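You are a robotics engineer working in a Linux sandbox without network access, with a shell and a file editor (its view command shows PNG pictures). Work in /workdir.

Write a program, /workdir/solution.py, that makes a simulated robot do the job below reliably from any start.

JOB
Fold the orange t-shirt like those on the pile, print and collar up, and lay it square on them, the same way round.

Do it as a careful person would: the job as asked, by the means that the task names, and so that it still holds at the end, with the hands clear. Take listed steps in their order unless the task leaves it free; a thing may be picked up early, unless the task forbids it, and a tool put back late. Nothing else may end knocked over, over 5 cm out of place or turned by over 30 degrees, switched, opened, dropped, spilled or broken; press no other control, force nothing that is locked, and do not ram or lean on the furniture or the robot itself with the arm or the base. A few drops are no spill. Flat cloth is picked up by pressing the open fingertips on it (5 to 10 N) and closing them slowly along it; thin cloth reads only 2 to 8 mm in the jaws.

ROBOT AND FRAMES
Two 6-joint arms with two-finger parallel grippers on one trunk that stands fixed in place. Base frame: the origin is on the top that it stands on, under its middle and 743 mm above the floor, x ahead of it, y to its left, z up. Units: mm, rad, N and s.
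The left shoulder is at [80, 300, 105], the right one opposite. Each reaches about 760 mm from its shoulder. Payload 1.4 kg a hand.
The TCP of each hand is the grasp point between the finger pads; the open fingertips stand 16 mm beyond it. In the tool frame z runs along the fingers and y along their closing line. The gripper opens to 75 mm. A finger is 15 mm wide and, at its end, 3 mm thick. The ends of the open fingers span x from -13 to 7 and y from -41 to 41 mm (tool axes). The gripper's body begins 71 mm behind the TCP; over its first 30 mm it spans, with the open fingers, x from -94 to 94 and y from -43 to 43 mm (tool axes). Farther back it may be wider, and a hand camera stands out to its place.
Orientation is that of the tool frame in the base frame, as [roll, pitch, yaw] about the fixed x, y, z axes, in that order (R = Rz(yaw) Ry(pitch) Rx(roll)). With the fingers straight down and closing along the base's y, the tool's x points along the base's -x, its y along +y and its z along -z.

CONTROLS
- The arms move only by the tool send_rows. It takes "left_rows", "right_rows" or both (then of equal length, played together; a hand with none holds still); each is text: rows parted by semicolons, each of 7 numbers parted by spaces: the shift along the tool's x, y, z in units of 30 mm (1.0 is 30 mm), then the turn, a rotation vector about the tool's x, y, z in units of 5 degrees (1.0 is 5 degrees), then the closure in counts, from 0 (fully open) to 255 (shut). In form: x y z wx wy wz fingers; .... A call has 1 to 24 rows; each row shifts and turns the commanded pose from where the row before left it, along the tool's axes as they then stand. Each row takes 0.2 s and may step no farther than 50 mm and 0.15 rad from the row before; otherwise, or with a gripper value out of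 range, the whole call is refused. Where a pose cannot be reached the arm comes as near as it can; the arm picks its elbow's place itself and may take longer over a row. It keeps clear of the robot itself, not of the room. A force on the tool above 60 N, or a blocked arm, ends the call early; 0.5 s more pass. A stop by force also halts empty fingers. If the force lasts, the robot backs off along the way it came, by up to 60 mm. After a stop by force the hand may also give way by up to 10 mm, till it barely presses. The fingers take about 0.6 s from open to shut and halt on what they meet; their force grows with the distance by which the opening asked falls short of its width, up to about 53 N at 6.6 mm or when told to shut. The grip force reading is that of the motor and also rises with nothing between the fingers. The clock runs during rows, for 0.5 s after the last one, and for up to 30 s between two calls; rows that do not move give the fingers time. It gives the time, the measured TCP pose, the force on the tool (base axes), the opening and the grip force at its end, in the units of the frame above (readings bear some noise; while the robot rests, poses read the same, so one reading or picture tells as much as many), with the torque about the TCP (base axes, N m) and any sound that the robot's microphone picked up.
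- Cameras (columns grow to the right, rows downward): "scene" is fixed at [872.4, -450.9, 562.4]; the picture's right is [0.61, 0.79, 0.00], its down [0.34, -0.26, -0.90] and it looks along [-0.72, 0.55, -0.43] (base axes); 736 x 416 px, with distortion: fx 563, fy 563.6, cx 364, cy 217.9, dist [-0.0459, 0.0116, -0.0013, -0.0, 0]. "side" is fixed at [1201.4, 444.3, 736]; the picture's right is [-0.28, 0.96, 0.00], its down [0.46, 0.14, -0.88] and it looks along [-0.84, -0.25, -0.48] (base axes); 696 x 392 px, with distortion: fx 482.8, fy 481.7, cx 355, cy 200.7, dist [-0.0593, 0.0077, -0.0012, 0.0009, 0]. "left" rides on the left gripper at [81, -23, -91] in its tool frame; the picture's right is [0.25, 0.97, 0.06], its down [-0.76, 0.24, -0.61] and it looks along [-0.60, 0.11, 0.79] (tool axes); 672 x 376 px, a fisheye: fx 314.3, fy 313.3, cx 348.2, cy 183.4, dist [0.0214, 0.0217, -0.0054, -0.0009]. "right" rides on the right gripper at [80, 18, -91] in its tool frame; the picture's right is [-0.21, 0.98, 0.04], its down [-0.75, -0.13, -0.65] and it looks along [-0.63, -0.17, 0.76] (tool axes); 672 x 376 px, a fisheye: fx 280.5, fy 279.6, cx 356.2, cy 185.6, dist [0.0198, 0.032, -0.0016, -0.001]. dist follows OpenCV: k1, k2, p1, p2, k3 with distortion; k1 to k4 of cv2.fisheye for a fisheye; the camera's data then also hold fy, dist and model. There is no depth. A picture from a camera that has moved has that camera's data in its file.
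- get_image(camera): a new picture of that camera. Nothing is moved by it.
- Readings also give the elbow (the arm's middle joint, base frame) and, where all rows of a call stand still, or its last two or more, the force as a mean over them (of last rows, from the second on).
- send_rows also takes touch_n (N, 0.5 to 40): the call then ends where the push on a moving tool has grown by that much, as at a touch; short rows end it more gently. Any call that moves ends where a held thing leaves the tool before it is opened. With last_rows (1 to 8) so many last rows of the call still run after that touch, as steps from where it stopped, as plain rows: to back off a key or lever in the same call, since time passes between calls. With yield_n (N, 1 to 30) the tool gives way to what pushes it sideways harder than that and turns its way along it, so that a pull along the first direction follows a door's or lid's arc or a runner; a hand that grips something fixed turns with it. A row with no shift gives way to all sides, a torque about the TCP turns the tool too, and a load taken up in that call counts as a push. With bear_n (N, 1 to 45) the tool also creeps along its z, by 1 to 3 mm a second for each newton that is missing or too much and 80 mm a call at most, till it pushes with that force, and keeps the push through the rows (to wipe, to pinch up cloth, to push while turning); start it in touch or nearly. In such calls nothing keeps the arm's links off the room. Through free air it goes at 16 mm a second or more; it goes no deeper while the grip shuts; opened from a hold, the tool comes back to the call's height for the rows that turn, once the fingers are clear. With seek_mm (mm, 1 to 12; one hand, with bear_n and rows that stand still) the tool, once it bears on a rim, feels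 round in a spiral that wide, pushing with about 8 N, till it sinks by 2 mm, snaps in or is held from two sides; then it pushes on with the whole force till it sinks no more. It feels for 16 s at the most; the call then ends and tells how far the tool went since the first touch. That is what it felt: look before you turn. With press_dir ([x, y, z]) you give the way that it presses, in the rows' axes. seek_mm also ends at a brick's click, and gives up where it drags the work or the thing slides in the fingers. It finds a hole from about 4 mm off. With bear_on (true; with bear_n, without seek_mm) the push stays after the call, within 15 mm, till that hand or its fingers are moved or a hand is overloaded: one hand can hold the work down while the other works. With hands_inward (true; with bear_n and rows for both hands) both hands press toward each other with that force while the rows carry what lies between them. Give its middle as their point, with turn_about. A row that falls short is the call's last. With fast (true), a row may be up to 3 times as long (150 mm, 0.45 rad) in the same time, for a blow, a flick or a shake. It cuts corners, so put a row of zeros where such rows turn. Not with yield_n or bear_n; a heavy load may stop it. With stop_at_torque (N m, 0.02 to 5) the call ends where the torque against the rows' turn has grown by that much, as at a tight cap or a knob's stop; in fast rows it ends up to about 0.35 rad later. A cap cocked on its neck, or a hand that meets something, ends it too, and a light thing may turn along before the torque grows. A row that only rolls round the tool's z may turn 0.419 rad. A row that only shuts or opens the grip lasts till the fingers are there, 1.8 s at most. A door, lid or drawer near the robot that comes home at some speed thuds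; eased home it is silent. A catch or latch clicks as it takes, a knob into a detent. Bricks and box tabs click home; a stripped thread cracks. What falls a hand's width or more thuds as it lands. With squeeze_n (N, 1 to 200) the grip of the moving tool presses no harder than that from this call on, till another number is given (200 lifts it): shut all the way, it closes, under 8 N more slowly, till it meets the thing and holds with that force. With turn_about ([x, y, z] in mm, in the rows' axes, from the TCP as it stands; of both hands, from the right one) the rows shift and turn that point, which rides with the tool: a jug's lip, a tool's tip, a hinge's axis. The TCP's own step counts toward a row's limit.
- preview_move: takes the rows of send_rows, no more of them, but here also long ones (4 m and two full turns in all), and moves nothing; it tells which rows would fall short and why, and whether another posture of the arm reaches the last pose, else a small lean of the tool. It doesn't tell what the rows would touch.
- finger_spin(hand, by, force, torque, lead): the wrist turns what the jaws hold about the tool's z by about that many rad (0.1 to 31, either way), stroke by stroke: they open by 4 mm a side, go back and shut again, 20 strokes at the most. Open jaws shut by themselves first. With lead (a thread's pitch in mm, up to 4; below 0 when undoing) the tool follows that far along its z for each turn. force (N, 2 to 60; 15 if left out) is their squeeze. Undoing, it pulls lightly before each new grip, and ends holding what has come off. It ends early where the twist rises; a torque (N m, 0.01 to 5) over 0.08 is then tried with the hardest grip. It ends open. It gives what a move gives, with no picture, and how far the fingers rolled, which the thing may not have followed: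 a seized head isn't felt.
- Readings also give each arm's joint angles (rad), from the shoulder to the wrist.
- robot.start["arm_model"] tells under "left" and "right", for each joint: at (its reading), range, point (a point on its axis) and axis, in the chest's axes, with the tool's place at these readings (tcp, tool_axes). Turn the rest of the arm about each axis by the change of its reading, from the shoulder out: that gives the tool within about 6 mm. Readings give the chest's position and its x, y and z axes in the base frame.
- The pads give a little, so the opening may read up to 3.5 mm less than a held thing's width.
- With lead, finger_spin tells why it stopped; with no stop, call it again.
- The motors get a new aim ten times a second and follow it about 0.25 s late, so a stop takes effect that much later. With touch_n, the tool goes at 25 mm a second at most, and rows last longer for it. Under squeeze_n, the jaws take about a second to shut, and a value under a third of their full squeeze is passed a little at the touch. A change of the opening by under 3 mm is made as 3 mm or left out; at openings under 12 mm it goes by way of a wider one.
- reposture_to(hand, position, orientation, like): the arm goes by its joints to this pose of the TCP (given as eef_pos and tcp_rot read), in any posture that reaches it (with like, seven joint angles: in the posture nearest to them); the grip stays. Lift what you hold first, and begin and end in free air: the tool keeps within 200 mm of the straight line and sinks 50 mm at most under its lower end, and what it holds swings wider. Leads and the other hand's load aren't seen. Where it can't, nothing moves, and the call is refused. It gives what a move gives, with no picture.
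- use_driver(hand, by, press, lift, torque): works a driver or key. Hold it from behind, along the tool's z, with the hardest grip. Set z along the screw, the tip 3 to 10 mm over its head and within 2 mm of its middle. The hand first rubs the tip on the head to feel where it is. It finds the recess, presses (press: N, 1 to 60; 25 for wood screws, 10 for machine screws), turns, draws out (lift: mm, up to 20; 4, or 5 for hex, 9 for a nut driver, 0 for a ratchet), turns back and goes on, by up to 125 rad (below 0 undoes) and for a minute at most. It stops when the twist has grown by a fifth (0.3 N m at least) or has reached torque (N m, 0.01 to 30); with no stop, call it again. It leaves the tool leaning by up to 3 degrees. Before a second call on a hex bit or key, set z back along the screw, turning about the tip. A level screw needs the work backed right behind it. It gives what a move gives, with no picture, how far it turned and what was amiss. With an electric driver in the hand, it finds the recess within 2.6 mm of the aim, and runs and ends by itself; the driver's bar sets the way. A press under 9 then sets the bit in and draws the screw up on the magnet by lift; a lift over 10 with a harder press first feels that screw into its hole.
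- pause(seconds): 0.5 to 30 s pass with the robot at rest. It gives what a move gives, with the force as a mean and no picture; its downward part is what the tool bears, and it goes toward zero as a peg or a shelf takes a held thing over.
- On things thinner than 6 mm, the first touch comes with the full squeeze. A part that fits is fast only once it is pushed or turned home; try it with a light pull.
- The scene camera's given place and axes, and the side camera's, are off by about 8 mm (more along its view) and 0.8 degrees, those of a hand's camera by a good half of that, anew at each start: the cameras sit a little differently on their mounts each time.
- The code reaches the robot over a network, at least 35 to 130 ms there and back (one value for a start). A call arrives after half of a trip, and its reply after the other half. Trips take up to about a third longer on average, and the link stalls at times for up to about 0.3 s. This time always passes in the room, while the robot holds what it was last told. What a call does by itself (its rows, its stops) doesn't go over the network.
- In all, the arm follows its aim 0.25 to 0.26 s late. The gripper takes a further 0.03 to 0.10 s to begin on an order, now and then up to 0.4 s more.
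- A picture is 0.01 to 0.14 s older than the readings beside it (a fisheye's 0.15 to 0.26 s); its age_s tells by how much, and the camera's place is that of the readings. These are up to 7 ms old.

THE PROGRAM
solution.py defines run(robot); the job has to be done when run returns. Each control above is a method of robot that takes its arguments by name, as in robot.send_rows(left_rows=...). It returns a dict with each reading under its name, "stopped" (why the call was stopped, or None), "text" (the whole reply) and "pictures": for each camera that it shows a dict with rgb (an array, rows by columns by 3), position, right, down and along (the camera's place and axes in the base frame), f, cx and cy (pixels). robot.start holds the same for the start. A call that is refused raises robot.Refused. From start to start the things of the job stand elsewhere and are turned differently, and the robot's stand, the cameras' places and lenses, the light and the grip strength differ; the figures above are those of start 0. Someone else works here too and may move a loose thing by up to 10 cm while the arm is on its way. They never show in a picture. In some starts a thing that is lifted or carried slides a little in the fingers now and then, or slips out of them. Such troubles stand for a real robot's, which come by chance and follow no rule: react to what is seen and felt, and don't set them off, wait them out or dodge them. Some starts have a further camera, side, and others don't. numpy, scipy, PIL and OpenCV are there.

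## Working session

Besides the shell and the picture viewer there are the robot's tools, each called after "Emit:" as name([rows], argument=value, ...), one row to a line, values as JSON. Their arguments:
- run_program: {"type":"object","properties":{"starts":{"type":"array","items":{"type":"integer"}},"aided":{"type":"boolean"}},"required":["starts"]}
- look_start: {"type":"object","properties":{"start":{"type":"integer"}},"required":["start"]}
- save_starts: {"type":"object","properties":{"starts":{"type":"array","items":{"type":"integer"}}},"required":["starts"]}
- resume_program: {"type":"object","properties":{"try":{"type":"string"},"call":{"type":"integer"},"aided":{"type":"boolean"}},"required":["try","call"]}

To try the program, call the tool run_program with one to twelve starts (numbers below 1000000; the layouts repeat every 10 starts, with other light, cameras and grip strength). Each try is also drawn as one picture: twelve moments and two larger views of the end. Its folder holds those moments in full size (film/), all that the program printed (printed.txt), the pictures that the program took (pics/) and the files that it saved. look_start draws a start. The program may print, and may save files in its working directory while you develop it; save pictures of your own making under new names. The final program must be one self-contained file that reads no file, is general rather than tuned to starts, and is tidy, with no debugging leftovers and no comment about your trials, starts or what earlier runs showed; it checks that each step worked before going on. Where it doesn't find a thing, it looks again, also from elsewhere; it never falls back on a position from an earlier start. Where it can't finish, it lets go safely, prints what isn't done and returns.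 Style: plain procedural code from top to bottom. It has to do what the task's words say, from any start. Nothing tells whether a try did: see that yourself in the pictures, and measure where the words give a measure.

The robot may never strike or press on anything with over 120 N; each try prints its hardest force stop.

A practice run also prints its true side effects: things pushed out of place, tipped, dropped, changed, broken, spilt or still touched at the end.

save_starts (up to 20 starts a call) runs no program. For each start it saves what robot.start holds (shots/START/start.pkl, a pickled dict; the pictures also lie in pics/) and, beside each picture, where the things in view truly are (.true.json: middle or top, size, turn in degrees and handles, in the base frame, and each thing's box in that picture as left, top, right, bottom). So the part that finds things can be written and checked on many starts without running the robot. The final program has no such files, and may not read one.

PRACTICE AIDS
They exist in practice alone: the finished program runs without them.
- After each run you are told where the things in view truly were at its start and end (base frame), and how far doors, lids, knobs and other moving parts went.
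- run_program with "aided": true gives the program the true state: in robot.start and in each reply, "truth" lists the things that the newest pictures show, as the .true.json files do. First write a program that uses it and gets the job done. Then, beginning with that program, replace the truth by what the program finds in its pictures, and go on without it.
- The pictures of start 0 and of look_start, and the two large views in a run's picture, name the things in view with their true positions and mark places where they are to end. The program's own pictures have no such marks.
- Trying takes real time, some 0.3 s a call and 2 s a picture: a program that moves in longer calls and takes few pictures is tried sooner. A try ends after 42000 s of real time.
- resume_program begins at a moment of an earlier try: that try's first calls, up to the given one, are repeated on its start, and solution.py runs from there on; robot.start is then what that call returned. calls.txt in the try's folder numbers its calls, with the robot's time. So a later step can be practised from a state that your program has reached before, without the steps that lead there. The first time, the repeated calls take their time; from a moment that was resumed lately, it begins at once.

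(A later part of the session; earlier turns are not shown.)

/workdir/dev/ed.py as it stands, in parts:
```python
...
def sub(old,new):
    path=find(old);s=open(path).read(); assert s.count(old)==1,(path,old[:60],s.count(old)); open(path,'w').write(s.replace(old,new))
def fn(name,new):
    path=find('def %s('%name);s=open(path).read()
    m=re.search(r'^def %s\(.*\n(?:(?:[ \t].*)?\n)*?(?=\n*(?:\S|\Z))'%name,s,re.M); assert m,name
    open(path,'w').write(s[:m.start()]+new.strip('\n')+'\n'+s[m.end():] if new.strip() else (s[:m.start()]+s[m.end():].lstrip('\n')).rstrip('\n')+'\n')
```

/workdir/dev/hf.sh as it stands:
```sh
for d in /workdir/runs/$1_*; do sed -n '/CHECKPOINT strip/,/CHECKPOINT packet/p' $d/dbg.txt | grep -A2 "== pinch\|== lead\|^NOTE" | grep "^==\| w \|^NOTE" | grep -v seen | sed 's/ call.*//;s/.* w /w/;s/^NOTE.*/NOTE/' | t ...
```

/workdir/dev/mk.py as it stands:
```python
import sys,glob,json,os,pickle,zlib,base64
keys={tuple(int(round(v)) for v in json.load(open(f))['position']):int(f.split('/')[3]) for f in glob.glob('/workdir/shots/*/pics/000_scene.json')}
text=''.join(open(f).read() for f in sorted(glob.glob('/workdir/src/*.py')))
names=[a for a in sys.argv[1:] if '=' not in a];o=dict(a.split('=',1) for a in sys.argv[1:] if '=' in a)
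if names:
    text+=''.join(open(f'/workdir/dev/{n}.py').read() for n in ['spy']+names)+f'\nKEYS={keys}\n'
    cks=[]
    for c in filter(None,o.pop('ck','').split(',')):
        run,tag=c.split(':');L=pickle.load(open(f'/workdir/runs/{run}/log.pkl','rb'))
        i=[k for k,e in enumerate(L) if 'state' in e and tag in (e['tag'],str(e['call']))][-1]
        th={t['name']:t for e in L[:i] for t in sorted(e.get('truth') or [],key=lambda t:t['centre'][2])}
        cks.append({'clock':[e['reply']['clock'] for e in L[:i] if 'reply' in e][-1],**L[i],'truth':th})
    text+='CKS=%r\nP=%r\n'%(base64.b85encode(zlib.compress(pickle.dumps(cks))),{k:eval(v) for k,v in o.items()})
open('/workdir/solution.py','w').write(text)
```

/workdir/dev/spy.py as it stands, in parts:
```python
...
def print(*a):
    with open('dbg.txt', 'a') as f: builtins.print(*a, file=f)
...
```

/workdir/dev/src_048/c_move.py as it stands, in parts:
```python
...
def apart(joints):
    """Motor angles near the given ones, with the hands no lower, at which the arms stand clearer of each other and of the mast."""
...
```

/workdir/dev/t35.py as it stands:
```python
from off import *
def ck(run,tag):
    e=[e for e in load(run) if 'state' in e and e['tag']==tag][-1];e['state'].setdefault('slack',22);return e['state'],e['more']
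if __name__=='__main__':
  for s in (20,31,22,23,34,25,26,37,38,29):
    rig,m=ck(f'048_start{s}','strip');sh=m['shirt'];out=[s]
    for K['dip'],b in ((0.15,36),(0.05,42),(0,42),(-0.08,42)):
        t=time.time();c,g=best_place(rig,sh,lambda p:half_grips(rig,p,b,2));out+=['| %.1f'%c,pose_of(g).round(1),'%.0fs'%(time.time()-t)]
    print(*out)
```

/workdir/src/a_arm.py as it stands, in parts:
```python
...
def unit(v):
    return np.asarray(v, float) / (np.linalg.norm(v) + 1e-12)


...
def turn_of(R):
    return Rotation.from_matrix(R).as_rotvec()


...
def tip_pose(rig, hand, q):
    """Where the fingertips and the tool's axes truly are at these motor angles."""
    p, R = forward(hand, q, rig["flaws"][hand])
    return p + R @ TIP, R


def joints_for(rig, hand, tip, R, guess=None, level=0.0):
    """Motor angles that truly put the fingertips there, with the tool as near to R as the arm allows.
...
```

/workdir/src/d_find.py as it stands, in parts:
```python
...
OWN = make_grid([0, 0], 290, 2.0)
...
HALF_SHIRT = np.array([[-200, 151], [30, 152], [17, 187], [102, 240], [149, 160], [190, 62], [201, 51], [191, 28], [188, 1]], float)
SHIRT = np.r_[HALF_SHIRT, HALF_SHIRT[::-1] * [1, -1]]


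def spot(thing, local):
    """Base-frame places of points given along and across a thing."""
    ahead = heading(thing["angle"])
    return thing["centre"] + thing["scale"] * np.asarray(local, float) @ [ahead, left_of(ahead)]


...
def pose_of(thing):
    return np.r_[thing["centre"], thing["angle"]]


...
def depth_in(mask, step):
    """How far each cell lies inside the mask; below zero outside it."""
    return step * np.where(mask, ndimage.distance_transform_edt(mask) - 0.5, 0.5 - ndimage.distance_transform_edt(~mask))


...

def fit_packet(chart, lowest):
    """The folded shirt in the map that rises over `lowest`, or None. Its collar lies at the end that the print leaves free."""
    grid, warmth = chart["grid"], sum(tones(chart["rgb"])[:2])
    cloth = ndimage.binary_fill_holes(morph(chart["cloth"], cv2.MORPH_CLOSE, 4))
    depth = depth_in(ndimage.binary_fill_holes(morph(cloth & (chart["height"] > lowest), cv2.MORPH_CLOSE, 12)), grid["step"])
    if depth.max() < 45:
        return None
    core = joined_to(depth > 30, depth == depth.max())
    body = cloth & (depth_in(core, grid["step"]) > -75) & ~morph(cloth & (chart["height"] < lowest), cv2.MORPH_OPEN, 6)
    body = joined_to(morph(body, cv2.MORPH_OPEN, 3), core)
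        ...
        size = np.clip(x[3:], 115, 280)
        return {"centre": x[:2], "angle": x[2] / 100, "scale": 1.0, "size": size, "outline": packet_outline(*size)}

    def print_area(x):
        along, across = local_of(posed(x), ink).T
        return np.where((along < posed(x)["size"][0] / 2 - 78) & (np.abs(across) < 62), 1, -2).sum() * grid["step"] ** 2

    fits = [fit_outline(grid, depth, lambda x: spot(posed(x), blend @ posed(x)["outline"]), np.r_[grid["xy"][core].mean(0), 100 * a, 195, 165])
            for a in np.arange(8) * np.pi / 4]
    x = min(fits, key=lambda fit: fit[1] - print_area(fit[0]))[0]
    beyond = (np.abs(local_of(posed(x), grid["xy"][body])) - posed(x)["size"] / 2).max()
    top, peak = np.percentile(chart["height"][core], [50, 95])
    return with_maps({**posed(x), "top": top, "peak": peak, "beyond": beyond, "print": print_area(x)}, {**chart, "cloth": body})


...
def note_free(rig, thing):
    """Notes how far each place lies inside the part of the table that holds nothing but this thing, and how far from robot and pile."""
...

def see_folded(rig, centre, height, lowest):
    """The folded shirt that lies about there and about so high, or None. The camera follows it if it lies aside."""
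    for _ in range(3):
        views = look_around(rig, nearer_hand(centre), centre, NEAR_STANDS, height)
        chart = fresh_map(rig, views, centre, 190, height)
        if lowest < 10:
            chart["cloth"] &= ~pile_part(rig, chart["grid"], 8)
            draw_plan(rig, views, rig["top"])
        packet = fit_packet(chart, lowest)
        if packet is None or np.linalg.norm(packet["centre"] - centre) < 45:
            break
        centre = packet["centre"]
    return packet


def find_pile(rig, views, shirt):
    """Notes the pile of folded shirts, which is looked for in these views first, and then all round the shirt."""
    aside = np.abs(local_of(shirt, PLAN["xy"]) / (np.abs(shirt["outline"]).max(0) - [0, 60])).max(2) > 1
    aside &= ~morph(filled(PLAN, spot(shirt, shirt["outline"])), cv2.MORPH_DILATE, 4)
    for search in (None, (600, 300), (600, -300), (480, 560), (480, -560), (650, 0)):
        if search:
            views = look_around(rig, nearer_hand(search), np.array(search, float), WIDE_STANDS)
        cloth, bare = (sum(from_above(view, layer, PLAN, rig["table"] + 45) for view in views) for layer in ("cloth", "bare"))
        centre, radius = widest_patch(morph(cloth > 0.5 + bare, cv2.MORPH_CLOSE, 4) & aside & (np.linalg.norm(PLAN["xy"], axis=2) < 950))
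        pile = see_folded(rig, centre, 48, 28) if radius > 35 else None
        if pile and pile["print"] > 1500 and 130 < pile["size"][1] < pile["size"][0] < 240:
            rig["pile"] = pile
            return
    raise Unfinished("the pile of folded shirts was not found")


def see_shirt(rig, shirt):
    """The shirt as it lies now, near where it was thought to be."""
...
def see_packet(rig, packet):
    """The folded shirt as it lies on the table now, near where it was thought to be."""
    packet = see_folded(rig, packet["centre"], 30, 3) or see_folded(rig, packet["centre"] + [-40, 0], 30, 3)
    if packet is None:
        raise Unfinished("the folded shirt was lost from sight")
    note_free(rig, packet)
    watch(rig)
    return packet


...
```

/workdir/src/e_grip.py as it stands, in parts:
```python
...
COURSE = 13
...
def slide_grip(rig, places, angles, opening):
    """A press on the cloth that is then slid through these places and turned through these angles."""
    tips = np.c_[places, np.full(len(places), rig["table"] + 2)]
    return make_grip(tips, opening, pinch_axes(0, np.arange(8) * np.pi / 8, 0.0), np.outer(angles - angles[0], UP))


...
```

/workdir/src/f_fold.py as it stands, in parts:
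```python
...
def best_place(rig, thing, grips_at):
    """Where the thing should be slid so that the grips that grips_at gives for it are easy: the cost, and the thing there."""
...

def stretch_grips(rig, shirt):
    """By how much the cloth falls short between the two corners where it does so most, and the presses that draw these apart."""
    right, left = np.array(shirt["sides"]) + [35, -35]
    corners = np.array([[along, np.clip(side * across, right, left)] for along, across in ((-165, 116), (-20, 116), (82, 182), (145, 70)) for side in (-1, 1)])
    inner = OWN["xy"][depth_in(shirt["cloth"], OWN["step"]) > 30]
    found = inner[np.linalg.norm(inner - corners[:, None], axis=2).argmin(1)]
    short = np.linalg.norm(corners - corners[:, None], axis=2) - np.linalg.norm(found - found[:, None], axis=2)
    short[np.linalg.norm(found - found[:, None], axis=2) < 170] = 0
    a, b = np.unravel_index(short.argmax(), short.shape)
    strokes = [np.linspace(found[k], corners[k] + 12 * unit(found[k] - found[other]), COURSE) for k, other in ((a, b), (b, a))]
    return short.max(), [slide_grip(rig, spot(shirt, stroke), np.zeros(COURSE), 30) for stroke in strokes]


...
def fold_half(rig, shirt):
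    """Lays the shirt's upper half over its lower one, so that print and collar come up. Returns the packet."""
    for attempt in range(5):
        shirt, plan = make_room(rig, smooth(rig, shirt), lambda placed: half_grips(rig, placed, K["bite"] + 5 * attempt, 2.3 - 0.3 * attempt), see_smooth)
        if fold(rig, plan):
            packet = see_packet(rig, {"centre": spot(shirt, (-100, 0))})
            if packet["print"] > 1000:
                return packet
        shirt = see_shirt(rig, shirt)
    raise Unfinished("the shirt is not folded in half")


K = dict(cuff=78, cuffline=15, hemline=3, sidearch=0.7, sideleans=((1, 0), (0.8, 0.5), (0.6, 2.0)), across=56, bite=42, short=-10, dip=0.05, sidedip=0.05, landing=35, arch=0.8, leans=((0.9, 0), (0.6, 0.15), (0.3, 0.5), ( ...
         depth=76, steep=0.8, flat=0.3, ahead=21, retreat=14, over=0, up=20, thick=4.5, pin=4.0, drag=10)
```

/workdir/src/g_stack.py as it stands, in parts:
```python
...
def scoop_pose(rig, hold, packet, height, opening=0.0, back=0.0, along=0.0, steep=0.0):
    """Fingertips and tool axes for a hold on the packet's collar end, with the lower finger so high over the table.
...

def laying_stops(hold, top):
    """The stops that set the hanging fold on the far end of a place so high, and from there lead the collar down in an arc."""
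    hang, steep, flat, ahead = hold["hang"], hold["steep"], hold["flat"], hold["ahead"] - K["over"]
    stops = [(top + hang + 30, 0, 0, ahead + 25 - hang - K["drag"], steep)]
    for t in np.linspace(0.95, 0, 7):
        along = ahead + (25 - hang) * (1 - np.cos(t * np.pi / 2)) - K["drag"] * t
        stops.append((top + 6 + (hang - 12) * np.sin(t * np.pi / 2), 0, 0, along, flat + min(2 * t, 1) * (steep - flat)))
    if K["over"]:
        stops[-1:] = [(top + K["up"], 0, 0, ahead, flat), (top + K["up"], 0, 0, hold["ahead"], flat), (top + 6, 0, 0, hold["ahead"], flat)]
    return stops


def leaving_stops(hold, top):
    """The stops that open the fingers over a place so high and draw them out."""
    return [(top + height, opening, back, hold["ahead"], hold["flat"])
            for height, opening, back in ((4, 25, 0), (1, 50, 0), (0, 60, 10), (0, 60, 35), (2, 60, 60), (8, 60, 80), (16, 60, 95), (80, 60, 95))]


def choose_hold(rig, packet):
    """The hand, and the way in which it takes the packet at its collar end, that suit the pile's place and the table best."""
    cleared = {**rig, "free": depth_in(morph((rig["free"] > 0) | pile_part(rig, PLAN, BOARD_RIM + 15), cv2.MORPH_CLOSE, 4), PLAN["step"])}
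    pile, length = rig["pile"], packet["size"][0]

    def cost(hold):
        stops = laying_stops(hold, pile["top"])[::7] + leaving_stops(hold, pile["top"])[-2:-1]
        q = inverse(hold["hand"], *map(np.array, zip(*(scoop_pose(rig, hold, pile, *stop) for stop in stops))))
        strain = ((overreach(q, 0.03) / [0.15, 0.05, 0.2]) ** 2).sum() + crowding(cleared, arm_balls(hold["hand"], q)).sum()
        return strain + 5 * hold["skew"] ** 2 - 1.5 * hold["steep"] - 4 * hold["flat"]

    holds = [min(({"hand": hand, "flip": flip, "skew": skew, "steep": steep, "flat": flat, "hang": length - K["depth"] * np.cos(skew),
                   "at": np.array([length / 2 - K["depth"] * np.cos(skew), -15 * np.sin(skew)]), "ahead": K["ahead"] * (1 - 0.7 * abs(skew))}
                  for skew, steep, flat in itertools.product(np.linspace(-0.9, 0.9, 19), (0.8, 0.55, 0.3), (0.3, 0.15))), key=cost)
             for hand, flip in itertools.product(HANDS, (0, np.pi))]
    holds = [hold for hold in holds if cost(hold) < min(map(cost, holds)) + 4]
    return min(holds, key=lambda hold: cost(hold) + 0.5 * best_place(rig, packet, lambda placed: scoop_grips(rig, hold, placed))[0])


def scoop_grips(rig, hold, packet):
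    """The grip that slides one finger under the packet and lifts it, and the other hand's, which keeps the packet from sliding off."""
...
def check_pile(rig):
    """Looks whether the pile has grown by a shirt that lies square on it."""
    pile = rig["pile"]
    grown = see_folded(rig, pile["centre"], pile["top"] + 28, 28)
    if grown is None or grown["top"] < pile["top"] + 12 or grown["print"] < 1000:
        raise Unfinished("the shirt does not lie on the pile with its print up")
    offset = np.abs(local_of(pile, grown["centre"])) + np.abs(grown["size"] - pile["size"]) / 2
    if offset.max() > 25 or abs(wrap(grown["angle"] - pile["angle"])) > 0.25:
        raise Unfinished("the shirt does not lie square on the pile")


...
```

View /workdir/v/a.jpg

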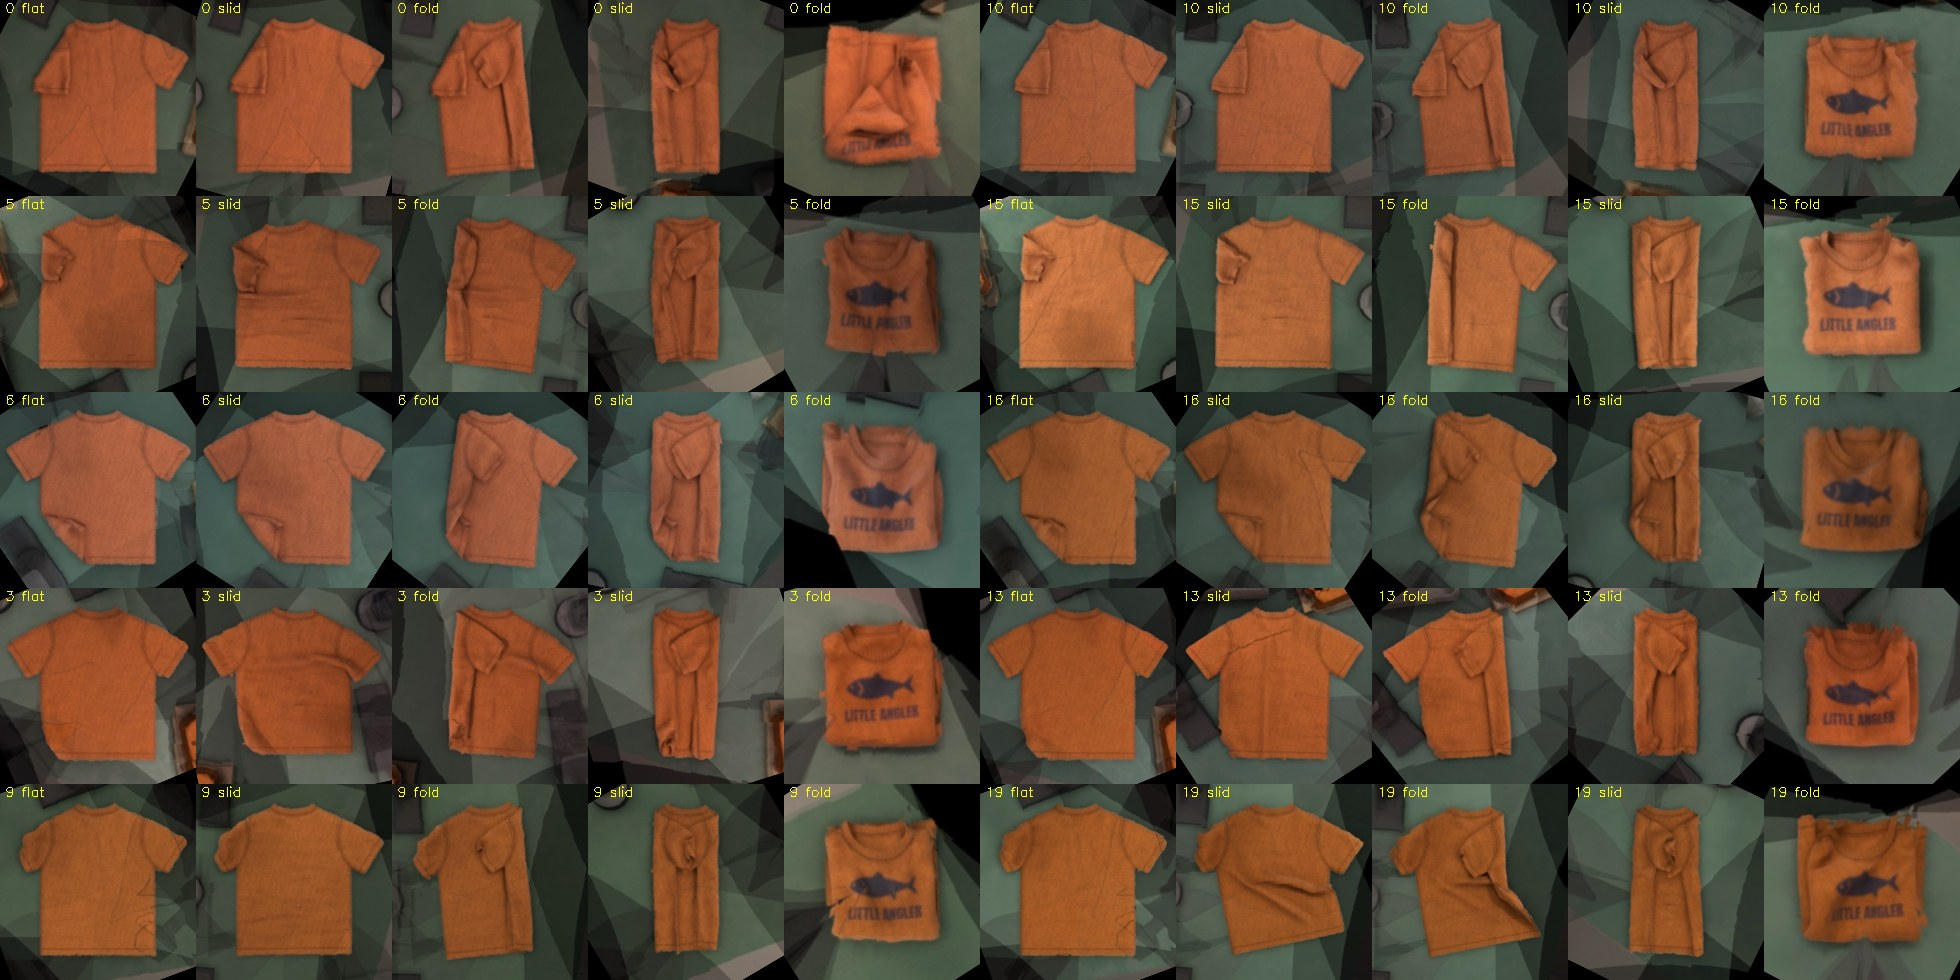

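```bash
cd /workdir/dev; cat > p_tmp.py <<'E'
from ed import *
fn('stretch_grips','''def inner_points(cloth, points):
    """The nearest places to these that lie well inside a shirt's cloth."""
    inner = OWN["xy"][depth_in(cloth, OWN["step"]) > 30]
    return inner[np.linalg.norm(inner - np.asarray(points)[:, None], axis=2).argmin(1)]


def stretch_grips(rig, shirt):
    """By how much two corners of the shirt have come nearer than they were at first, and the presses that draw them apart."""
    right, left = np.array(shirt["sides"]) + [35, -35]
    corners = inner_points(rig["shape"], [[along, np.clip(side * across, right, left)] for along, across in CORNERS for side in (-1, 1)])
    found = inner_points(shirt["cloth"], corners)
    spans = np.linalg.norm(found - found[:, None], axis=2)
    short = (np.linalg.norm(corners - corners[:, None], axis=2) - spans) * (spans > 170)
    a, b = np.unravel_index(short.argmax(), short.shape)
    strokes = [np.linspace(found[k], corners[k] + 8 * unit(found[k] - found[other]), COURSE) for k, other in ((a, b), (b, a))]
    return short.max(), [slide_grip(rig, spot(shirt, stroke), np.zeros(COURSE), 30) for stroke in strokes]
''')
sub('''SHIRT = np.r_[HALF_SHIRT, HALF_SHIRT[::-1] * [1, -1]]
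''','''SHIRT = np.r_[HALF_SHIRT, HALF_SHIRT[::-1] * [1, -1]]
CORNERS = ((-165, 116), (-20, 116), (82, 182), (145, 70))
''')
sub('''    find_pile(rig, views, shirt)
    return see_shirt(rig, shirt)''','''    find_pile(rig, views, shirt)
    shirt = see_shirt(rig, shirt)
    rig["shape"] = shirt["cloth"]
    return shirt''')
sub('def fit_packet(chart, lowest):','def fit_packet(chart, lowest, angle=None):')
sub('''or None. Its collar lies at the end that the print leaves free."""''','''or None. angle: about where its collar points, if that is known.

    The collar lies at the end that the print leaves free.
    """''')
sub('for a in np.arange(8) * np.pi / 4]','for a in (np.arange(8) * np.pi / 4 if angle is None else angle + np.array([-0.4, 0, 0.4]))]')
sub('def see_folded(rig, centre, height, lowest):','def see_folded(rig, centre, height, lowest, angle=None):')
sub('packet = fit_packet(chart, lowest)','packet = fit_packet(chart, lowest, angle)')
sub('''    packet = see_folded(rig, packet["centre"], 30, 3) or see_folded(rig, packet["centre"] + [-40, 0], 30, 3)
''','''    centre, angle = packet["centre"], packet["angle"]
    packet = see_folded(rig, centre, 30, 3, angle) or see_folded(rig, centre + [-40, 0], 30, 3, angle)
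''')
sub('{"centre": spot(shirt, (-100, 0))}','{"centre": spot(shirt, (-100, 0)), "angle": shirt["angle"] + np.pi}')
sub('pile["top"] + 28, 28)','pile["top"] + 28, 28, pile["angle"])')
fn('laying_stops','''def laying_stops(hold, top):
    """The stops that trail the hanging fold onto the far end of a place so high, while they lead the collar down in an arc."""
    hang = hold["hang"]
    arc = [(top + 6 + (hang - 12) * np.sin(t * np.pi / 2), (25 - hang) * (1 - np.cos(t * np.pi / 2)) - K["drag"] * t) for t in np.linspace(0.95, 0, 7)]
    return [(height, 0, 0, K["ahead"] + along, hold["steep"]) for height, along in [(top + hang + 30, arc[0][1] - 5), *arc]]
''')
sub('''hold["ahead"], hold["flat"])''','''K["ahead"], hold["steep"])''')
sub(''' - 1.5 * hold["steep"] - 4 * hold["flat"]''',''' - 4 * hold["steep"]''')
sub('''"steep": steep, "flat": flat, ''','''"steep": steep, ''')
sub('''-15 * np.sin(skew)]), "ahead": K["ahead"] * (1 - 0.7 * abs(skew))}''','''-K["aside"] * np.sin(skew)])}''')
sub('''for skew, steep, flat in itertools.product(np.linspace(-0.9, 0.9, 19), (0.8, 0.55, 0.3), (0.3, 0.15)))''','''for skew, steep in itertools.product(np.linspace(-0.9, 0.9, 19), (0.3, 0.15)))''')
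sub('steep=0.8, flat=0.3, ahead=21, retreat=14, over=0, up=20, thick=4.5, pin=4.0, drag=10','ahead=15, aside=4, retreat=14, thick=3.8, pin=4.0, drag=45')
E
python p_tmp.py; tail -3 ../src/f_fold.py; cat > t39.py <<'E'
from t35 import *
for r in ('047_start10','048_start31','048_start22','048_start23','046_start4','048_start25','048_start26','048_start37','046_start8','047_start9'):
    rig,m=ck(r,'packet');p=m['packet'];t=time.time();rig.setdefault('failed',[])
    if 'clear' not in rig: note_free(rig,p)
    h=choose_hold(rig,p);c,g=best_place(rig,p,lambda x:scoop_grips(rig,h,x));pile=rig['pile']
    tips,R=map(np.array, zip(*(scoop_pose(rig, h, pile, *stop) for stop in laying_stops(h,pile['top']))))
    q=np.array([joints_for(rig,h['hand'],t,x) for t,x in zip(tips,R)])
    print(r,h['hand'],np.round([h[k] for k in ('flip','skew','steep')],2),'%.1f'%c,pose_of(g).round(1),'%.0fs'%(time.time()-t),np.round([np.linalg.norm(turn_of(tip_pose(rig,h['hand'],a)[1]@x.T)) for a,x in zip(q,R)],2),max(np.linalg.norm(tip_pose(rig,h['hand'],a)[0]-x) for a,x in zip(q,tips)).round())
E
python t39.py
```

```text
K = dict(cuff=78, cuffline=15, hemline=3, sidearch=0.7, sideleans=((1, 0), (0.8, 0.5), (0.6, 2.0)), across=56, bite=42, short=-10, dip=0.05, sidedip=0.05, landing=35, arch=0.8, leans=((0.9, 0), (0.6, 0.15), (0.3, 0.5), (0, 1.5)),
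         depth=76, ahead=15, aside=4, retreat=14, thick=3.8, pin=4.0, drag=45)
047_start10 left [0.   0.5  0.15] 0.9 [289.9 -14.4   0.7] 10s [0.05 0.   0.   0.   0.   0.   0.   0.  ] 0.0
048_start31 left [0.  0.  0.3] 0.8 [ 369.3 -149.4    1.3] 8s [0. 0. 0. 0. 0. 0. 0. 0.] 0.0
048_start22 left [0.  0.1 0.3] 0.8 [328.8  35.5   1.8] 11s [0. 0. 0. 0. 0. 0. 0. 0.] 0.0
048_start23 left [0.  0.1 0.3] 1.3 [ 289.6 -105.7    1.5] 16s [0.02 0.   0.   0.   0.   0.   0.   0.  ] 0.0
046_start4 right [3.14 0.8  0.15] 2.1 [378.8  25.4  -2.6] 19s [0. 0. 0. 0. 0. 0. 0. 0.] 0.0
048_start25 left [0.  0.1 0.3] 1.3 [ 347.1 -193.4    7.4] 18s [0. 0. 0. 0. 0. 0. 0. 0.] 0.0
048_start26 right [0.  0.7 0.3] 4.0 [483.1 -32.7  -2.8] 16s [0. 0. 0. 0. 0. 0. 0. 0.] 0.0
048_start37 right [0.  0.7 0.3] 0.7 [334.7 106.9   3.2] 5s [0. 0. 0. 0. 0. 0. 0. 0.] 0.0
046_start8 left [0.  0.  0.3] 1.3 [302.2 -89.3   7.8] 19s [0. 0. 0. 0. 0. 0. 0. 0.] 0.0
047_start9 left [0.  0.2 0.3] 1.3 [ 378.  -178.5    7.5] 18s [0. 0. 0. 0. 0. 0. 0. 0.] 0.0
```

```bash
cd /workdir/dev; for i in 1 2 3 4 5 6; do echo "steps=1"; echo "steps=1,bite=47"; done > queue.txt; sed -i "s/\"ahead\": K\[\"ahead\"\] \* (1 - 0.7 \* abs(skew))//" e16.py; python mk.py w e9; cp -r ../src src_060
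```

```text
(no output)
```

Emit:
run_program(starts=[40,41,42,43,44,45,46,47,48,49,56,30], aided=true)

```text
start 40: the program ran to its end; ended at 451 s after 331 calls; force stops 0; side effects: none; picture: runs/060_start40/film.png
truly, at the start (base frame, mm): orange club t-shirt middle [310.0, 100.0, 0.0], its own corners (two of the hem, then the upper outer ends) [[530.0, -12.0, -1.0], [263.0, -149.0, -1.0], [224.0, 72.0, 16.0], [459.0, 297.0, -1.0]], the middle of its top edge [219.0, 258.0, -1.0], 96% lying open; shirt basket middle [515.0, 448.0, 29.0], turned 28.0 degrees; folded club t-shirt middle [667.0, 202.0, 38.0]; folded club t-shirt middle [663.0, 204.0, 18.0]; shirt board middle [664.0, 204.0, 3.0], turned 13.0 degrees
truly, at the end (base frame, mm): orange club t-shirt middle [672.0, 180.0, 67.0], its own corners (two of the hem, then the upper outer ends) [[578.0, 225.0, 56.0], [689.0, 254.0, 57.0], [736.0, 145.0, 77.0], [682.0, 206.0, 75.0]], the middle of its top edge [656.0, 278.0, 55.0], 22% lying open; shirt basket middle [515.0, 448.0, 29.0], turned 28.0 degrees; folded club t-shirt middle [667.0, 202.0, 37.0]; folded club t-shirt middle [663.0, 204.0, 18.0]; shirt board middle [664.0, 204.0, 3.0], turned 13.0 degrees

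start 41: the program ran to its end; ended at 527 s after 342 calls; force stops 0; side effects: none; picture: runs/060_start41/film.png
truly, at the start (base frame, mm): orange club t-shirt middle [317.0, 246.0, -3.0], its own corners (two of the hem, then the upper outer ends) [[100.0, 114.0, -4.0], [126.0, 414.0, -3.0], [438.0, 466.0, -2.0], [398.0, 7.0, -2.0]], the middle of its top edge [497.0, 230.0, -4.0], 100% lying open; folded club t-shirt middle [428.0, 577.0, 35.0]; folded club t-shirt middle [425.0, 574.0, 16.0]; shirt board middle [425.0, 575.0, 0.0], turned 84.0 degrees; shirt basket middle [119.0, 616.0, 27.0], turned 87.0 degrees
truly, at the end (base frame, mm): orange club t-shirt middle [434.0, 573.0, 58.0], its own corners (two of the hem, then the upper outer ends) [[351.0, 564.0, 67.0], [365.0, 605.0, 66.0], [414.0, 530.0, 63.0], [386.0, 580.0, 51.0]], the middle of its top edge [342.0, 581.0, 62.0], 26% lying open; folded club t-shirt middle [428.0, 577.0, 34.0]; folded club t-shirt middle [425.0, 574.0, 16.0]; shirt board middle [425.0, 575.0, 0.0], turned 84.0 degrees

start 42: the program ran to its end; ended at 715 s after 550 calls; force stops 0; side effects: none; picture: runs/060_start42/film.png
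truly, at the start (base frame, mm): orange club t-shirt middle [296.0, 81.0, -7.0], its own corners (two of the hem, then the upper outer ends) [[44.0, 112.0, -8.0], [250.0, 331.0, -8.0], [525.0, 177.0, 5.0], [211.0, -155.0, -6.0]], the middle of its top edge [427.0, -42.0, -8.0], 100% lying open; shirt basket middle [399.0, 475.0, 23.0], turned 19.0 degrees; folded club t-shirt middle [609.0, 242.0, 32.0]; folded club t-shirt middle [605.0, 241.0, 12.0]; shirt board middle [605.0, 242.0, -3.0], turned 58.0 degrees
truly, at the end (base frame, mm): orange club t-shirt middle [499.0, 19.0, 3.0], its own corners (two of the hem, then the upper outer ends) [[428.0, 31.0, 0.0], [438.0, 67.0, 0.0], [461.0, -12.0, 9.0], [482.0, -22.0, -1.0]], the middle of its top edge [402.0, 50.0, -8.0], 26% lying open; shirt basket middle [399.0, 475.0, 23.0], turned 19.0 degrees; folded club t-shirt middle [609.0, 242.0, 32.0]; folded club t-shirt middle [605.0, 241.0, 12.0]; shirt board middle [605.0, 242.0, -3.0], turned 58.0 degrees

start 43: the program ran to its end; ended at 543 s after 380 calls; force stops 0; side effects: none; picture: runs/060_start43/film.png
truly, at the start (base frame, mm): orange club t-shirt middle [316.0, 165.0, -7.0], its own corners (two of the hem, then the upper outer ends) [[563.0, 224.0, -8.0], [426.0, 4.0, -8.0], [135.0, -10.0, -8.0], [311.0, 415.0, -7.0]], the middle of its top edge [149.0, 233.0, -8.0], 100% lying open; folded club t-shirt middle [602.0, 398.0, 31.0]; folded club t-shirt middle [598.0, 396.0, 12.0]; shirt board middle [598.0, 397.0, -4.0], turned 75.0 degrees; shirt basket middle [360.0, 562.0, 23.0], turned 59.0 degrees
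truly, at the end (base frame, mm): orange club t-shirt middle [624.0, 392.0, 58.0], its own corners (two of the hem, then the upper outer ends) [[546.0, 380.0, 47.0], [591.0, 460.0, 56.0], [619.0, 437.0, 63.0], [610.0, 442.0, 70.0]], the middle of its top edge [571.0, 405.0, 56.0], 22% lying open; folded club t-shirt middle [601.0, 398.0, 31.0]; folded club t-shirt middle [598.0, 396.0, 12.0]; shirt board middle [598.0, 397.0, -4.0], turned 75.0 degrees; shirt basket middle [360.0, 562.0, 23.0], turned 59.0 degrees

start 44: the program ran to its end; ended at 446 s after 332 calls; force stops 0; side effects: none; picture: runs/060_start44/film.png
truly, at the start (base frame, mm): orange club t-shirt middle [327.0, -59.0, -1.0], its own corners (two of the hem, then the upper outer ends) [[504.0, -242.0, -1.0], [205.0, -282.0, -1.0], [86.0, 11.0, 0.0], [542.0, 72.0, 0.0]], the middle of its top edge [304.0, 120.0, -1.0], 100% lying open; shirt basket middle [671.0, 164.0, 30.0], turned 9.0 degrees; folded club t-shirt middle [671.0, -139.0, 38.0]; folded club t-shirt middle [666.0, -138.0, 19.0]; shirt board middle [667.0, -137.0, 3.0], turned 31.0 degrees
truly, at the end (base frame, mm): orange club t-shirt middle [676.0, -154.0, 64.0], its own corners (two of the hem, then the upper outer ends) [[615.0, -99.0, 69.0], [717.0, -64.0, 52.0], [616.0, -129.0, 69.0], [689.0, -105.0, 69.0]], the middle of its top edge [625.0, -63.0, 53.0], 30% lying open; folded club t-shirt middle [670.0, -139.0, 37.0]; folded club t-shirt middle [666.0, -138.0, 18.0]; shirt board middle [667.0, -137.0, 3.0], turned 31.0 degrees; shirt basket middle [671.0, 164.0, 30.0], turned 9.0 degrees

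start 45: the program ran to its end; ended at 491 s after 363 calls; force stops 0; side effects: none; picture: runs/060_start45/film.png
truly, at the start (base frame, mm): orange club t-shirt middle [316.0, 153.0, -3.0], its own corners (two of the hem, then the upper outer ends) [[72.0, 101.0, -4.0], [193.0, 377.0, -4.0], [429.0, 189.0, 15.0], [323.0, -92.0, -4.0]], the middle of its top edge [484.0, 89.0, -4.0], 99% lying open; folded club t-shirt middle [502.0, 456.0, 35.0]; folded club t-shirt middle [499.0, 453.0, 15.0]; shirt board middle [499.0, 454.0, 0.0], turned 83.0 degrees; shirt basket middle [249.0, 554.0, 26.0], turned 78.0 degrees
truly, at the end (base frame, mm): orange club t-shirt middle [501.0, 461.0, 59.0], its own corners (two of the hem, then the upper outer ends) [[417.0, 445.0, 60.0], [436.0, 493.0, 69.0], [480.0, 514.0, 74.0], [466.0, 474.0, 52.0]], the middle of its top edge [403.0, 459.0, 55.0], 27% lying open; folded club t-shirt middle [502.0, 456.0, 34.0]; folded club t-shirt middle [499.0, 453.0, 15.0]; shirt board middle [499.0, 454.0, 0.0], turned 83.0 degrees; shirt basket middle [249.0, 554.0, 26.0], turned 78.0 degrees

start 46: the program ran to its end; ended at 476 s after 345 calls; force stops 0; side effects: none; picture: runs/060_start46/film.png
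truly, at the start (base frame, mm): orange club t-shirt middle [317.0, -236.0, -3.0], its own corners (two of the hem, then the upper outer ends) [[321.0, -490.0, -4.0], [207.0, -314.0, 22.0], [181.0, -23.0, -3.0], [561.0, -283.0, -3.0]], the middle of its top edge [416.0, -88.0, -4.0], 100% lying open; folded club t-shirt middle [565.0, -538.0, 35.0]; folded club t-shirt middle [564.0, -534.0, 16.0]; shirt board middle [565.0, -534.0, 0.0], turned -32.0 degrees; shirt basket middle [741.0, -307.0, 27.0], turned -36.0 degrees
truly, at the end (base frame, mm): orange club t-shirt middle [559.0, -555.0, 63.0], its own corners (two of the hem, then the upper outer ends) [[585.0, -481.0, 61.0], [597.0, -568.0, 46.0], [588.0, -509.0, 51.0], [602.0, -545.0, 63.0]], the middle of its top edge [616.0, -468.0, 55.0], 24% lying open; folded club t-shirt middle [565.0, -537.0, 34.0]; folded club t-shirt middle [564.0, -533.0, 15.0]; shirt board middle [565.0, -534.0, 0.0], turned -32.0 degrees; shirt basket middle [741.0, -307.0, 27.0], turned -36.0 degrees

start 47: the program ran to its end; ended at 446 s after 333 calls; force stops 0; side effects: none; picture: runs/060_start47/film.png
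truly, at the start (base frame, mm): orange club t-shirt middle [320.0, -131.0, -6.0], its own corners (two of the hem, then the upper outer ends) [[463.0, -337.0, 1.0], [166.0, -333.0, -7.0], [92.0, -26.0, -6.0], [551.0, -35.0, -5.0]], the middle of its top edge [323.0, 49.0, -7.0], 100% lying open; folded club t-shirt middle [581.0, -291.0, 32.0]; folded club t-shirt middle [578.0, -287.0, 13.0]; shirt board middle [580.0, -287.0, -3.0], turned -14.0 degrees; shirt basket middle [711.0, -37.0, 24.0], turned -10.0 degrees
truly, at the end (base frame, mm): orange club t-shirt middle [579.0, -296.0, 54.0], its own corners (two of the hem, then the upper outer ends) [[568.0, -217.0, 50.0], [610.0, -227.0, 49.0], [547.0, -243.0, 51.0], [637.0, -283.0, 61.0]], the middle of its top edge [597.0, -194.0, 47.0], 28% lying open; folded club t-shirt middle [581.0, -289.0, 32.0]; folded club t-shirt middle [578.0, -287.0, 13.0]; shirt board middle [580.0, -287.0, -3.0], turned -14.0 degrees

start 48: the program ran to its end; ended at 505 s after 381 calls; force stops 0; side effects: none; picture: runs/060_start48/film.png
truly, at the start (base frame, mm): orange club t-shirt middle [321.0, 184.0, -6.0], its own corners (two of the hem, then the upper outer ends) [[575.0, 197.0, -6.0], [409.0, -55.0, -6.0], [109.0, 47.0, -5.0], [363.0, 432.0, -5.0]], the middle of its top edge [170.0, 283.0, -6.0], 100% lying open; folded club t-shirt middle [587.0, 413.0, 33.0]; folded club t-shirt middle [583.0, 410.0, 14.0]; shirt board middle [583.0, 411.0, -2.0], turned 81.0 degrees; shirt basket middle [332.0, 605.0, 25.0], turned 64.0 degrees
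truly, at the end (base frame, mm): orange club t-shirt middle [619.0, 402.0, 56.0], its own corners (two of the hem, then the upper outer ends) [[533.0, 389.0, 61.0], [554.0, 432.0, 58.0], [569.0, 361.0, 58.0], [614.0, 458.0, 59.0]], the middle of its top edge [541.0, 405.0, 46.0], 26% lying open; folded club t-shirt middle [586.0, 412.0, 33.0]; folded club t-shirt middle [583.0, 410.0, 13.0]; shirt board middle [583.0, 411.0, -2.0], turned 81.0 degrees; shirt basket middle [332.0, 605.0, 25.0], turned 64.0 degrees

start 49: the program ran to its end; ended at 512 s after 337 calls; force stops 0; side effects: none; picture: runs/060_start49/film.png
truly, at the start (base frame, mm): orange club t-shirt middle [322.0, 261.0, -6.0], its own corners (two of the hem, then the upper outer ends) [[565.0, 330.0, -7.0], [459.0, 48.0, -7.0], [166.0, 125.0, -8.0], [304.0, 510.0, -7.0]], the middle of its top edge [153.0, 321.0, -7.0], 100% lying open; folded club t-shirt middle [519.0, 613.0, 32.0]; folded club t-shirt middle [516.0, 610.0, 12.0]; shirt board middle [516.0, 611.0, -3.0], turned 85.0 degrees; shirt basket middle [219.0, 672.0, 23.0], turned 81.0 degrees
truly, at the end (base frame, mm): orange club t-shirt middle [531.0, 613.0, 55.0], its own corners (two of the hem, then the upper outer ends) [[447.0, 586.0, 61.0], [458.0, 647.0, 57.0], [493.0, 583.0, 56.0], [504.0, 661.0, 56.0]], the middle of its top edge [440.0, 612.0, 54.0], 27% lying open; folded club t-shirt middle [519.0, 613.0, 31.0]; folded club t-shirt middle [516.0, 610.0, 12.0]; shirt board middle [516.0, 611.0, -3.0], turned 85.0 degrees

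start 56: the program ran to its end; ended at 489 s after 345 calls; force stops 0; side effects: none; picture: runs/060_start56/film.png
truly, at the start (base frame, mm): orange club t-shirt middle [317.0, -236.0, -3.0], its own corners (two of the hem, then the upper outer ends) [[321.0, -490.0, -4.0], [207.0, -314.0, 22.0], [181.0, -23.0, -3.0], [561.0, -283.0, -3.0]], the middle of its top edge [416.0, -88.0, -4.0], 100% lying open; folded club t-shirt middle [565.0, -538.0, 35.0]; folded club t-shirt middle [564.0, -534.0, 16.0]; shirt board middle [565.0, -534.0, 0.0], turned -32.0 degrees; shirt basket middle [741.0, -307.0, 27.0], turned -36.0 degrees
truly, at the end (base frame, mm): orange club t-shirt middle [565.0, -547.0, 62.0], its own corners (two of the hem, then the upper outer ends) [[578.0, -479.0, 56.0], [585.0, -563.0, 70.0], [555.0, -493.0, 55.0], [627.0, -536.0, 69.0]], the middle of its top edge [620.0, -458.0, 49.0], 28% lying open; folded club t-shirt middle [565.0, -538.0, 34.0]; folded club t-shirt middle [564.0, -534.0, 15.0]; shirt board middle [565.0, -534.0, 0.0], turned -32.0 degrees; shirt basket middle [741.0, -307.0, 27.0], turned -36.0 degrees

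start 30: the program ran to its end; ended at 444 s after 352 calls; force stops 0; side effects: none; picture: runs/060_start30/film.png
truly, at the start (base frame, mm): orange club t-shirt middle [310.0, 100.0, 0.0], its own corners (two of the hem, then the upper outer ends) [[530.0, -12.0, -1.0], [263.0, -149.0, -1.0], [224.0, 72.0, 16.0], [459.0, 297.0, -1.0]], the middle of its top edge [219.0, 258.0, -1.0], 96% lying open; shirt basket middle [515.0, 448.0, 29.0], turned 28.0 degrees; folded club t-shirt middle [667.0, 202.0, 38.0]; folded club t-shirt middle [663.0, 204.0, 18.0]; shirt board middle [664.0, 204.0, 3.0], turned 13.0 degrees
truly, at the end (base frame, mm): orange club t-shirt middle [669.0, 188.0, 63.0], its own corners (two of the hem, then the upper outer ends) [[626.0, 277.0, 67.0], [686.0, 268.0, 73.0], [686.0, 183.0, 80.0], [622.0, 182.0, 56.0]], the middle of its top edge [624.0, 284.0, 67.0], 27% lying open; shirt basket middle [515.0, 448.0, 29.0], turned 28.0 degrees; folded club t-shirt middle [667.0, 202.0, 37.0]; folded club t-shirt middle [663.0, 204.0, 18.0]; shirt board middle [664.0, 204.0, 3.0], turned 13.0 degrees
```

```bash
cd /workdir/dev; python ev.py 060; sh hf.sh 060 | sed 's/ l w[0-9.]* w[0-9.]* l w[0-9.]* w[0-9.]* l w[0-9.]* w[0-9.]*//'; python res.py 060: 6 320 | sed "s/'steps': 1//"
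```

```text
  30 l 0.0 0.6 0.3 | mean -14 1 | neck 90 23 | corners -96 -70, 86 -68, 66 89, -101 73 | turn 3 | z 15 44 open 0.27
  40 l 0.0 0.6 0.3 | mean -23 0 | neck 77 -6 | corners -96 -65, 95 -35, 74 71, -93 64 | turn 6 | z 19 64 open 0.22
  41 l 0.0 0.0 0.3 | mean -6 3 | neck 86 5 | corners -94 -79, 83 -69, 86 81, -89 86 | turn 1 | z 13 35 open 0.26
42 not laid ['the shirt cannot be brought within reach.']
  43 l 0.0 0.1 0.3 | mean -24 0 | neck 31 1 | corners -100 -73, 58 -66, 65 51, -109 70 | turn -2 | z 16 41 open 0.22
  44 r 0.0 0.7 0.1 | mean -16 3 | neck 88 -1 | corners -107 -75, 84 -81, 77 83, -95 92 | turn -2 | z 16 40 open 0.3
  45 l 0.0 -0.1 0.3 | mean 2 -5 | neck 99 9 | corners -88 -77, 85 -88, 98 81, -79 88 | turn -3 | z 14 39 open 0.27
  46 r 0.0 0.7 0.3 | mean -18 -4 | neck 86 -7 | corners -93 -78, 80 -67, 72 72, -98 60 | turn 4 | z 17 47 open 0.24
  56 r 0.0 0.7 0.3 | mean -8 -5 | neck 97 -4 | corners -88 -90, 92 -77, 92 76, -99 70 | turn 3 | z 17 42 open 0.28
  47 r 0.0 0.8 0.3 | mean -7 0 | neck 96 7 | corners -90 -82, 90 -80, 85 76, -101 79 | turn 0 | z 12 33 open 0.28
  48 l 0.0 0.0 0.3 | mean -34 5 | neck 43 14 | corners -123 -72, 64 -65, 60 77, -117 88 | turn 0 | z 13 34 open 0.26
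  49 l 0.0 0.2 0.3 | mean -12 -1 | neck 79 8 | corners -102 -80, 84 -72, 76 81, -100 81 | turn 1 | z 13 35 open 0.27
30: pinch True w5.8 w5.8 l w3.4 w3.6 
40: pinch True w5.4 w4.2 l w4.9 w4.1 
41: pinch True w4.3 w5.1 l w3.9 w3.1 
42: pinch True w4.3 w3.8 l w4.1 w3.6 
43: pinch True w6.1 w4.5 l w5.8 w3.2 
44: pinch True w5.3 w6.1 l w4.8 w3.8 
45: pinch True w5.8 w5.4 l w5.1 w5.4 
46: pinch True w4.0 w5.2 l w3.6 w4.4 
47: pinch True w6.7 w5.5 l w3.4 w4.8 
48: pinch True w4.6 w5.8 l w2.7 w5.5 
49: pinch True w4.8 w4.1 l w4.8 w4.1 
56: pinch True w4.1 w4.3 l w3.8 w4.1 
30  skew 0.6 off [-14   1] top 44 w 4.1 fails 0 0 notes 0
40  skew 0.6 off [-23   0] top 64 w 5.4 fails 0 0 notes 0
41 , 'bite': 47 skew 0.0 off [-6  3] top 35 w 8.6 fails 0 0 notes 0
42 , 'bite': 47 skew 0.1  w fails 0 0 notes 0 the shirt cannot be brought within reach.
43 , 'bite': 47 skew 0.1 off [-24   0] top 41 w 7.0 fails 0 0 notes 0
44 , 'bite': 47 skew 0.7 off [-16   3] top 40 w 6.1 fails 0 0 notes 0
45 , 'bite': 47 skew -0.1 off [ 2 -5] top 39 w 6.5 fails 0 0 notes 0
46  skew 0.7 off [-18  -4] top 47 w 6.4 fails 0 0 notes 0
56  skew 0.7 off [-8 -5] top 42 w 7.0 fails 0 0 notes 0
47  skew 0.8 off [-7  0] top 33 w 5.0 fails 0 0 notes 0
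48 , 'bite': 47 skew 0.0 off [-34   5] top 34 w 6.5 fails 0 0 notes 0 the shirt does not lie square on the pile.
49  skew 0.2 off [-12  -1] top 35 w 7.1 fails 0 0 notes 0
```

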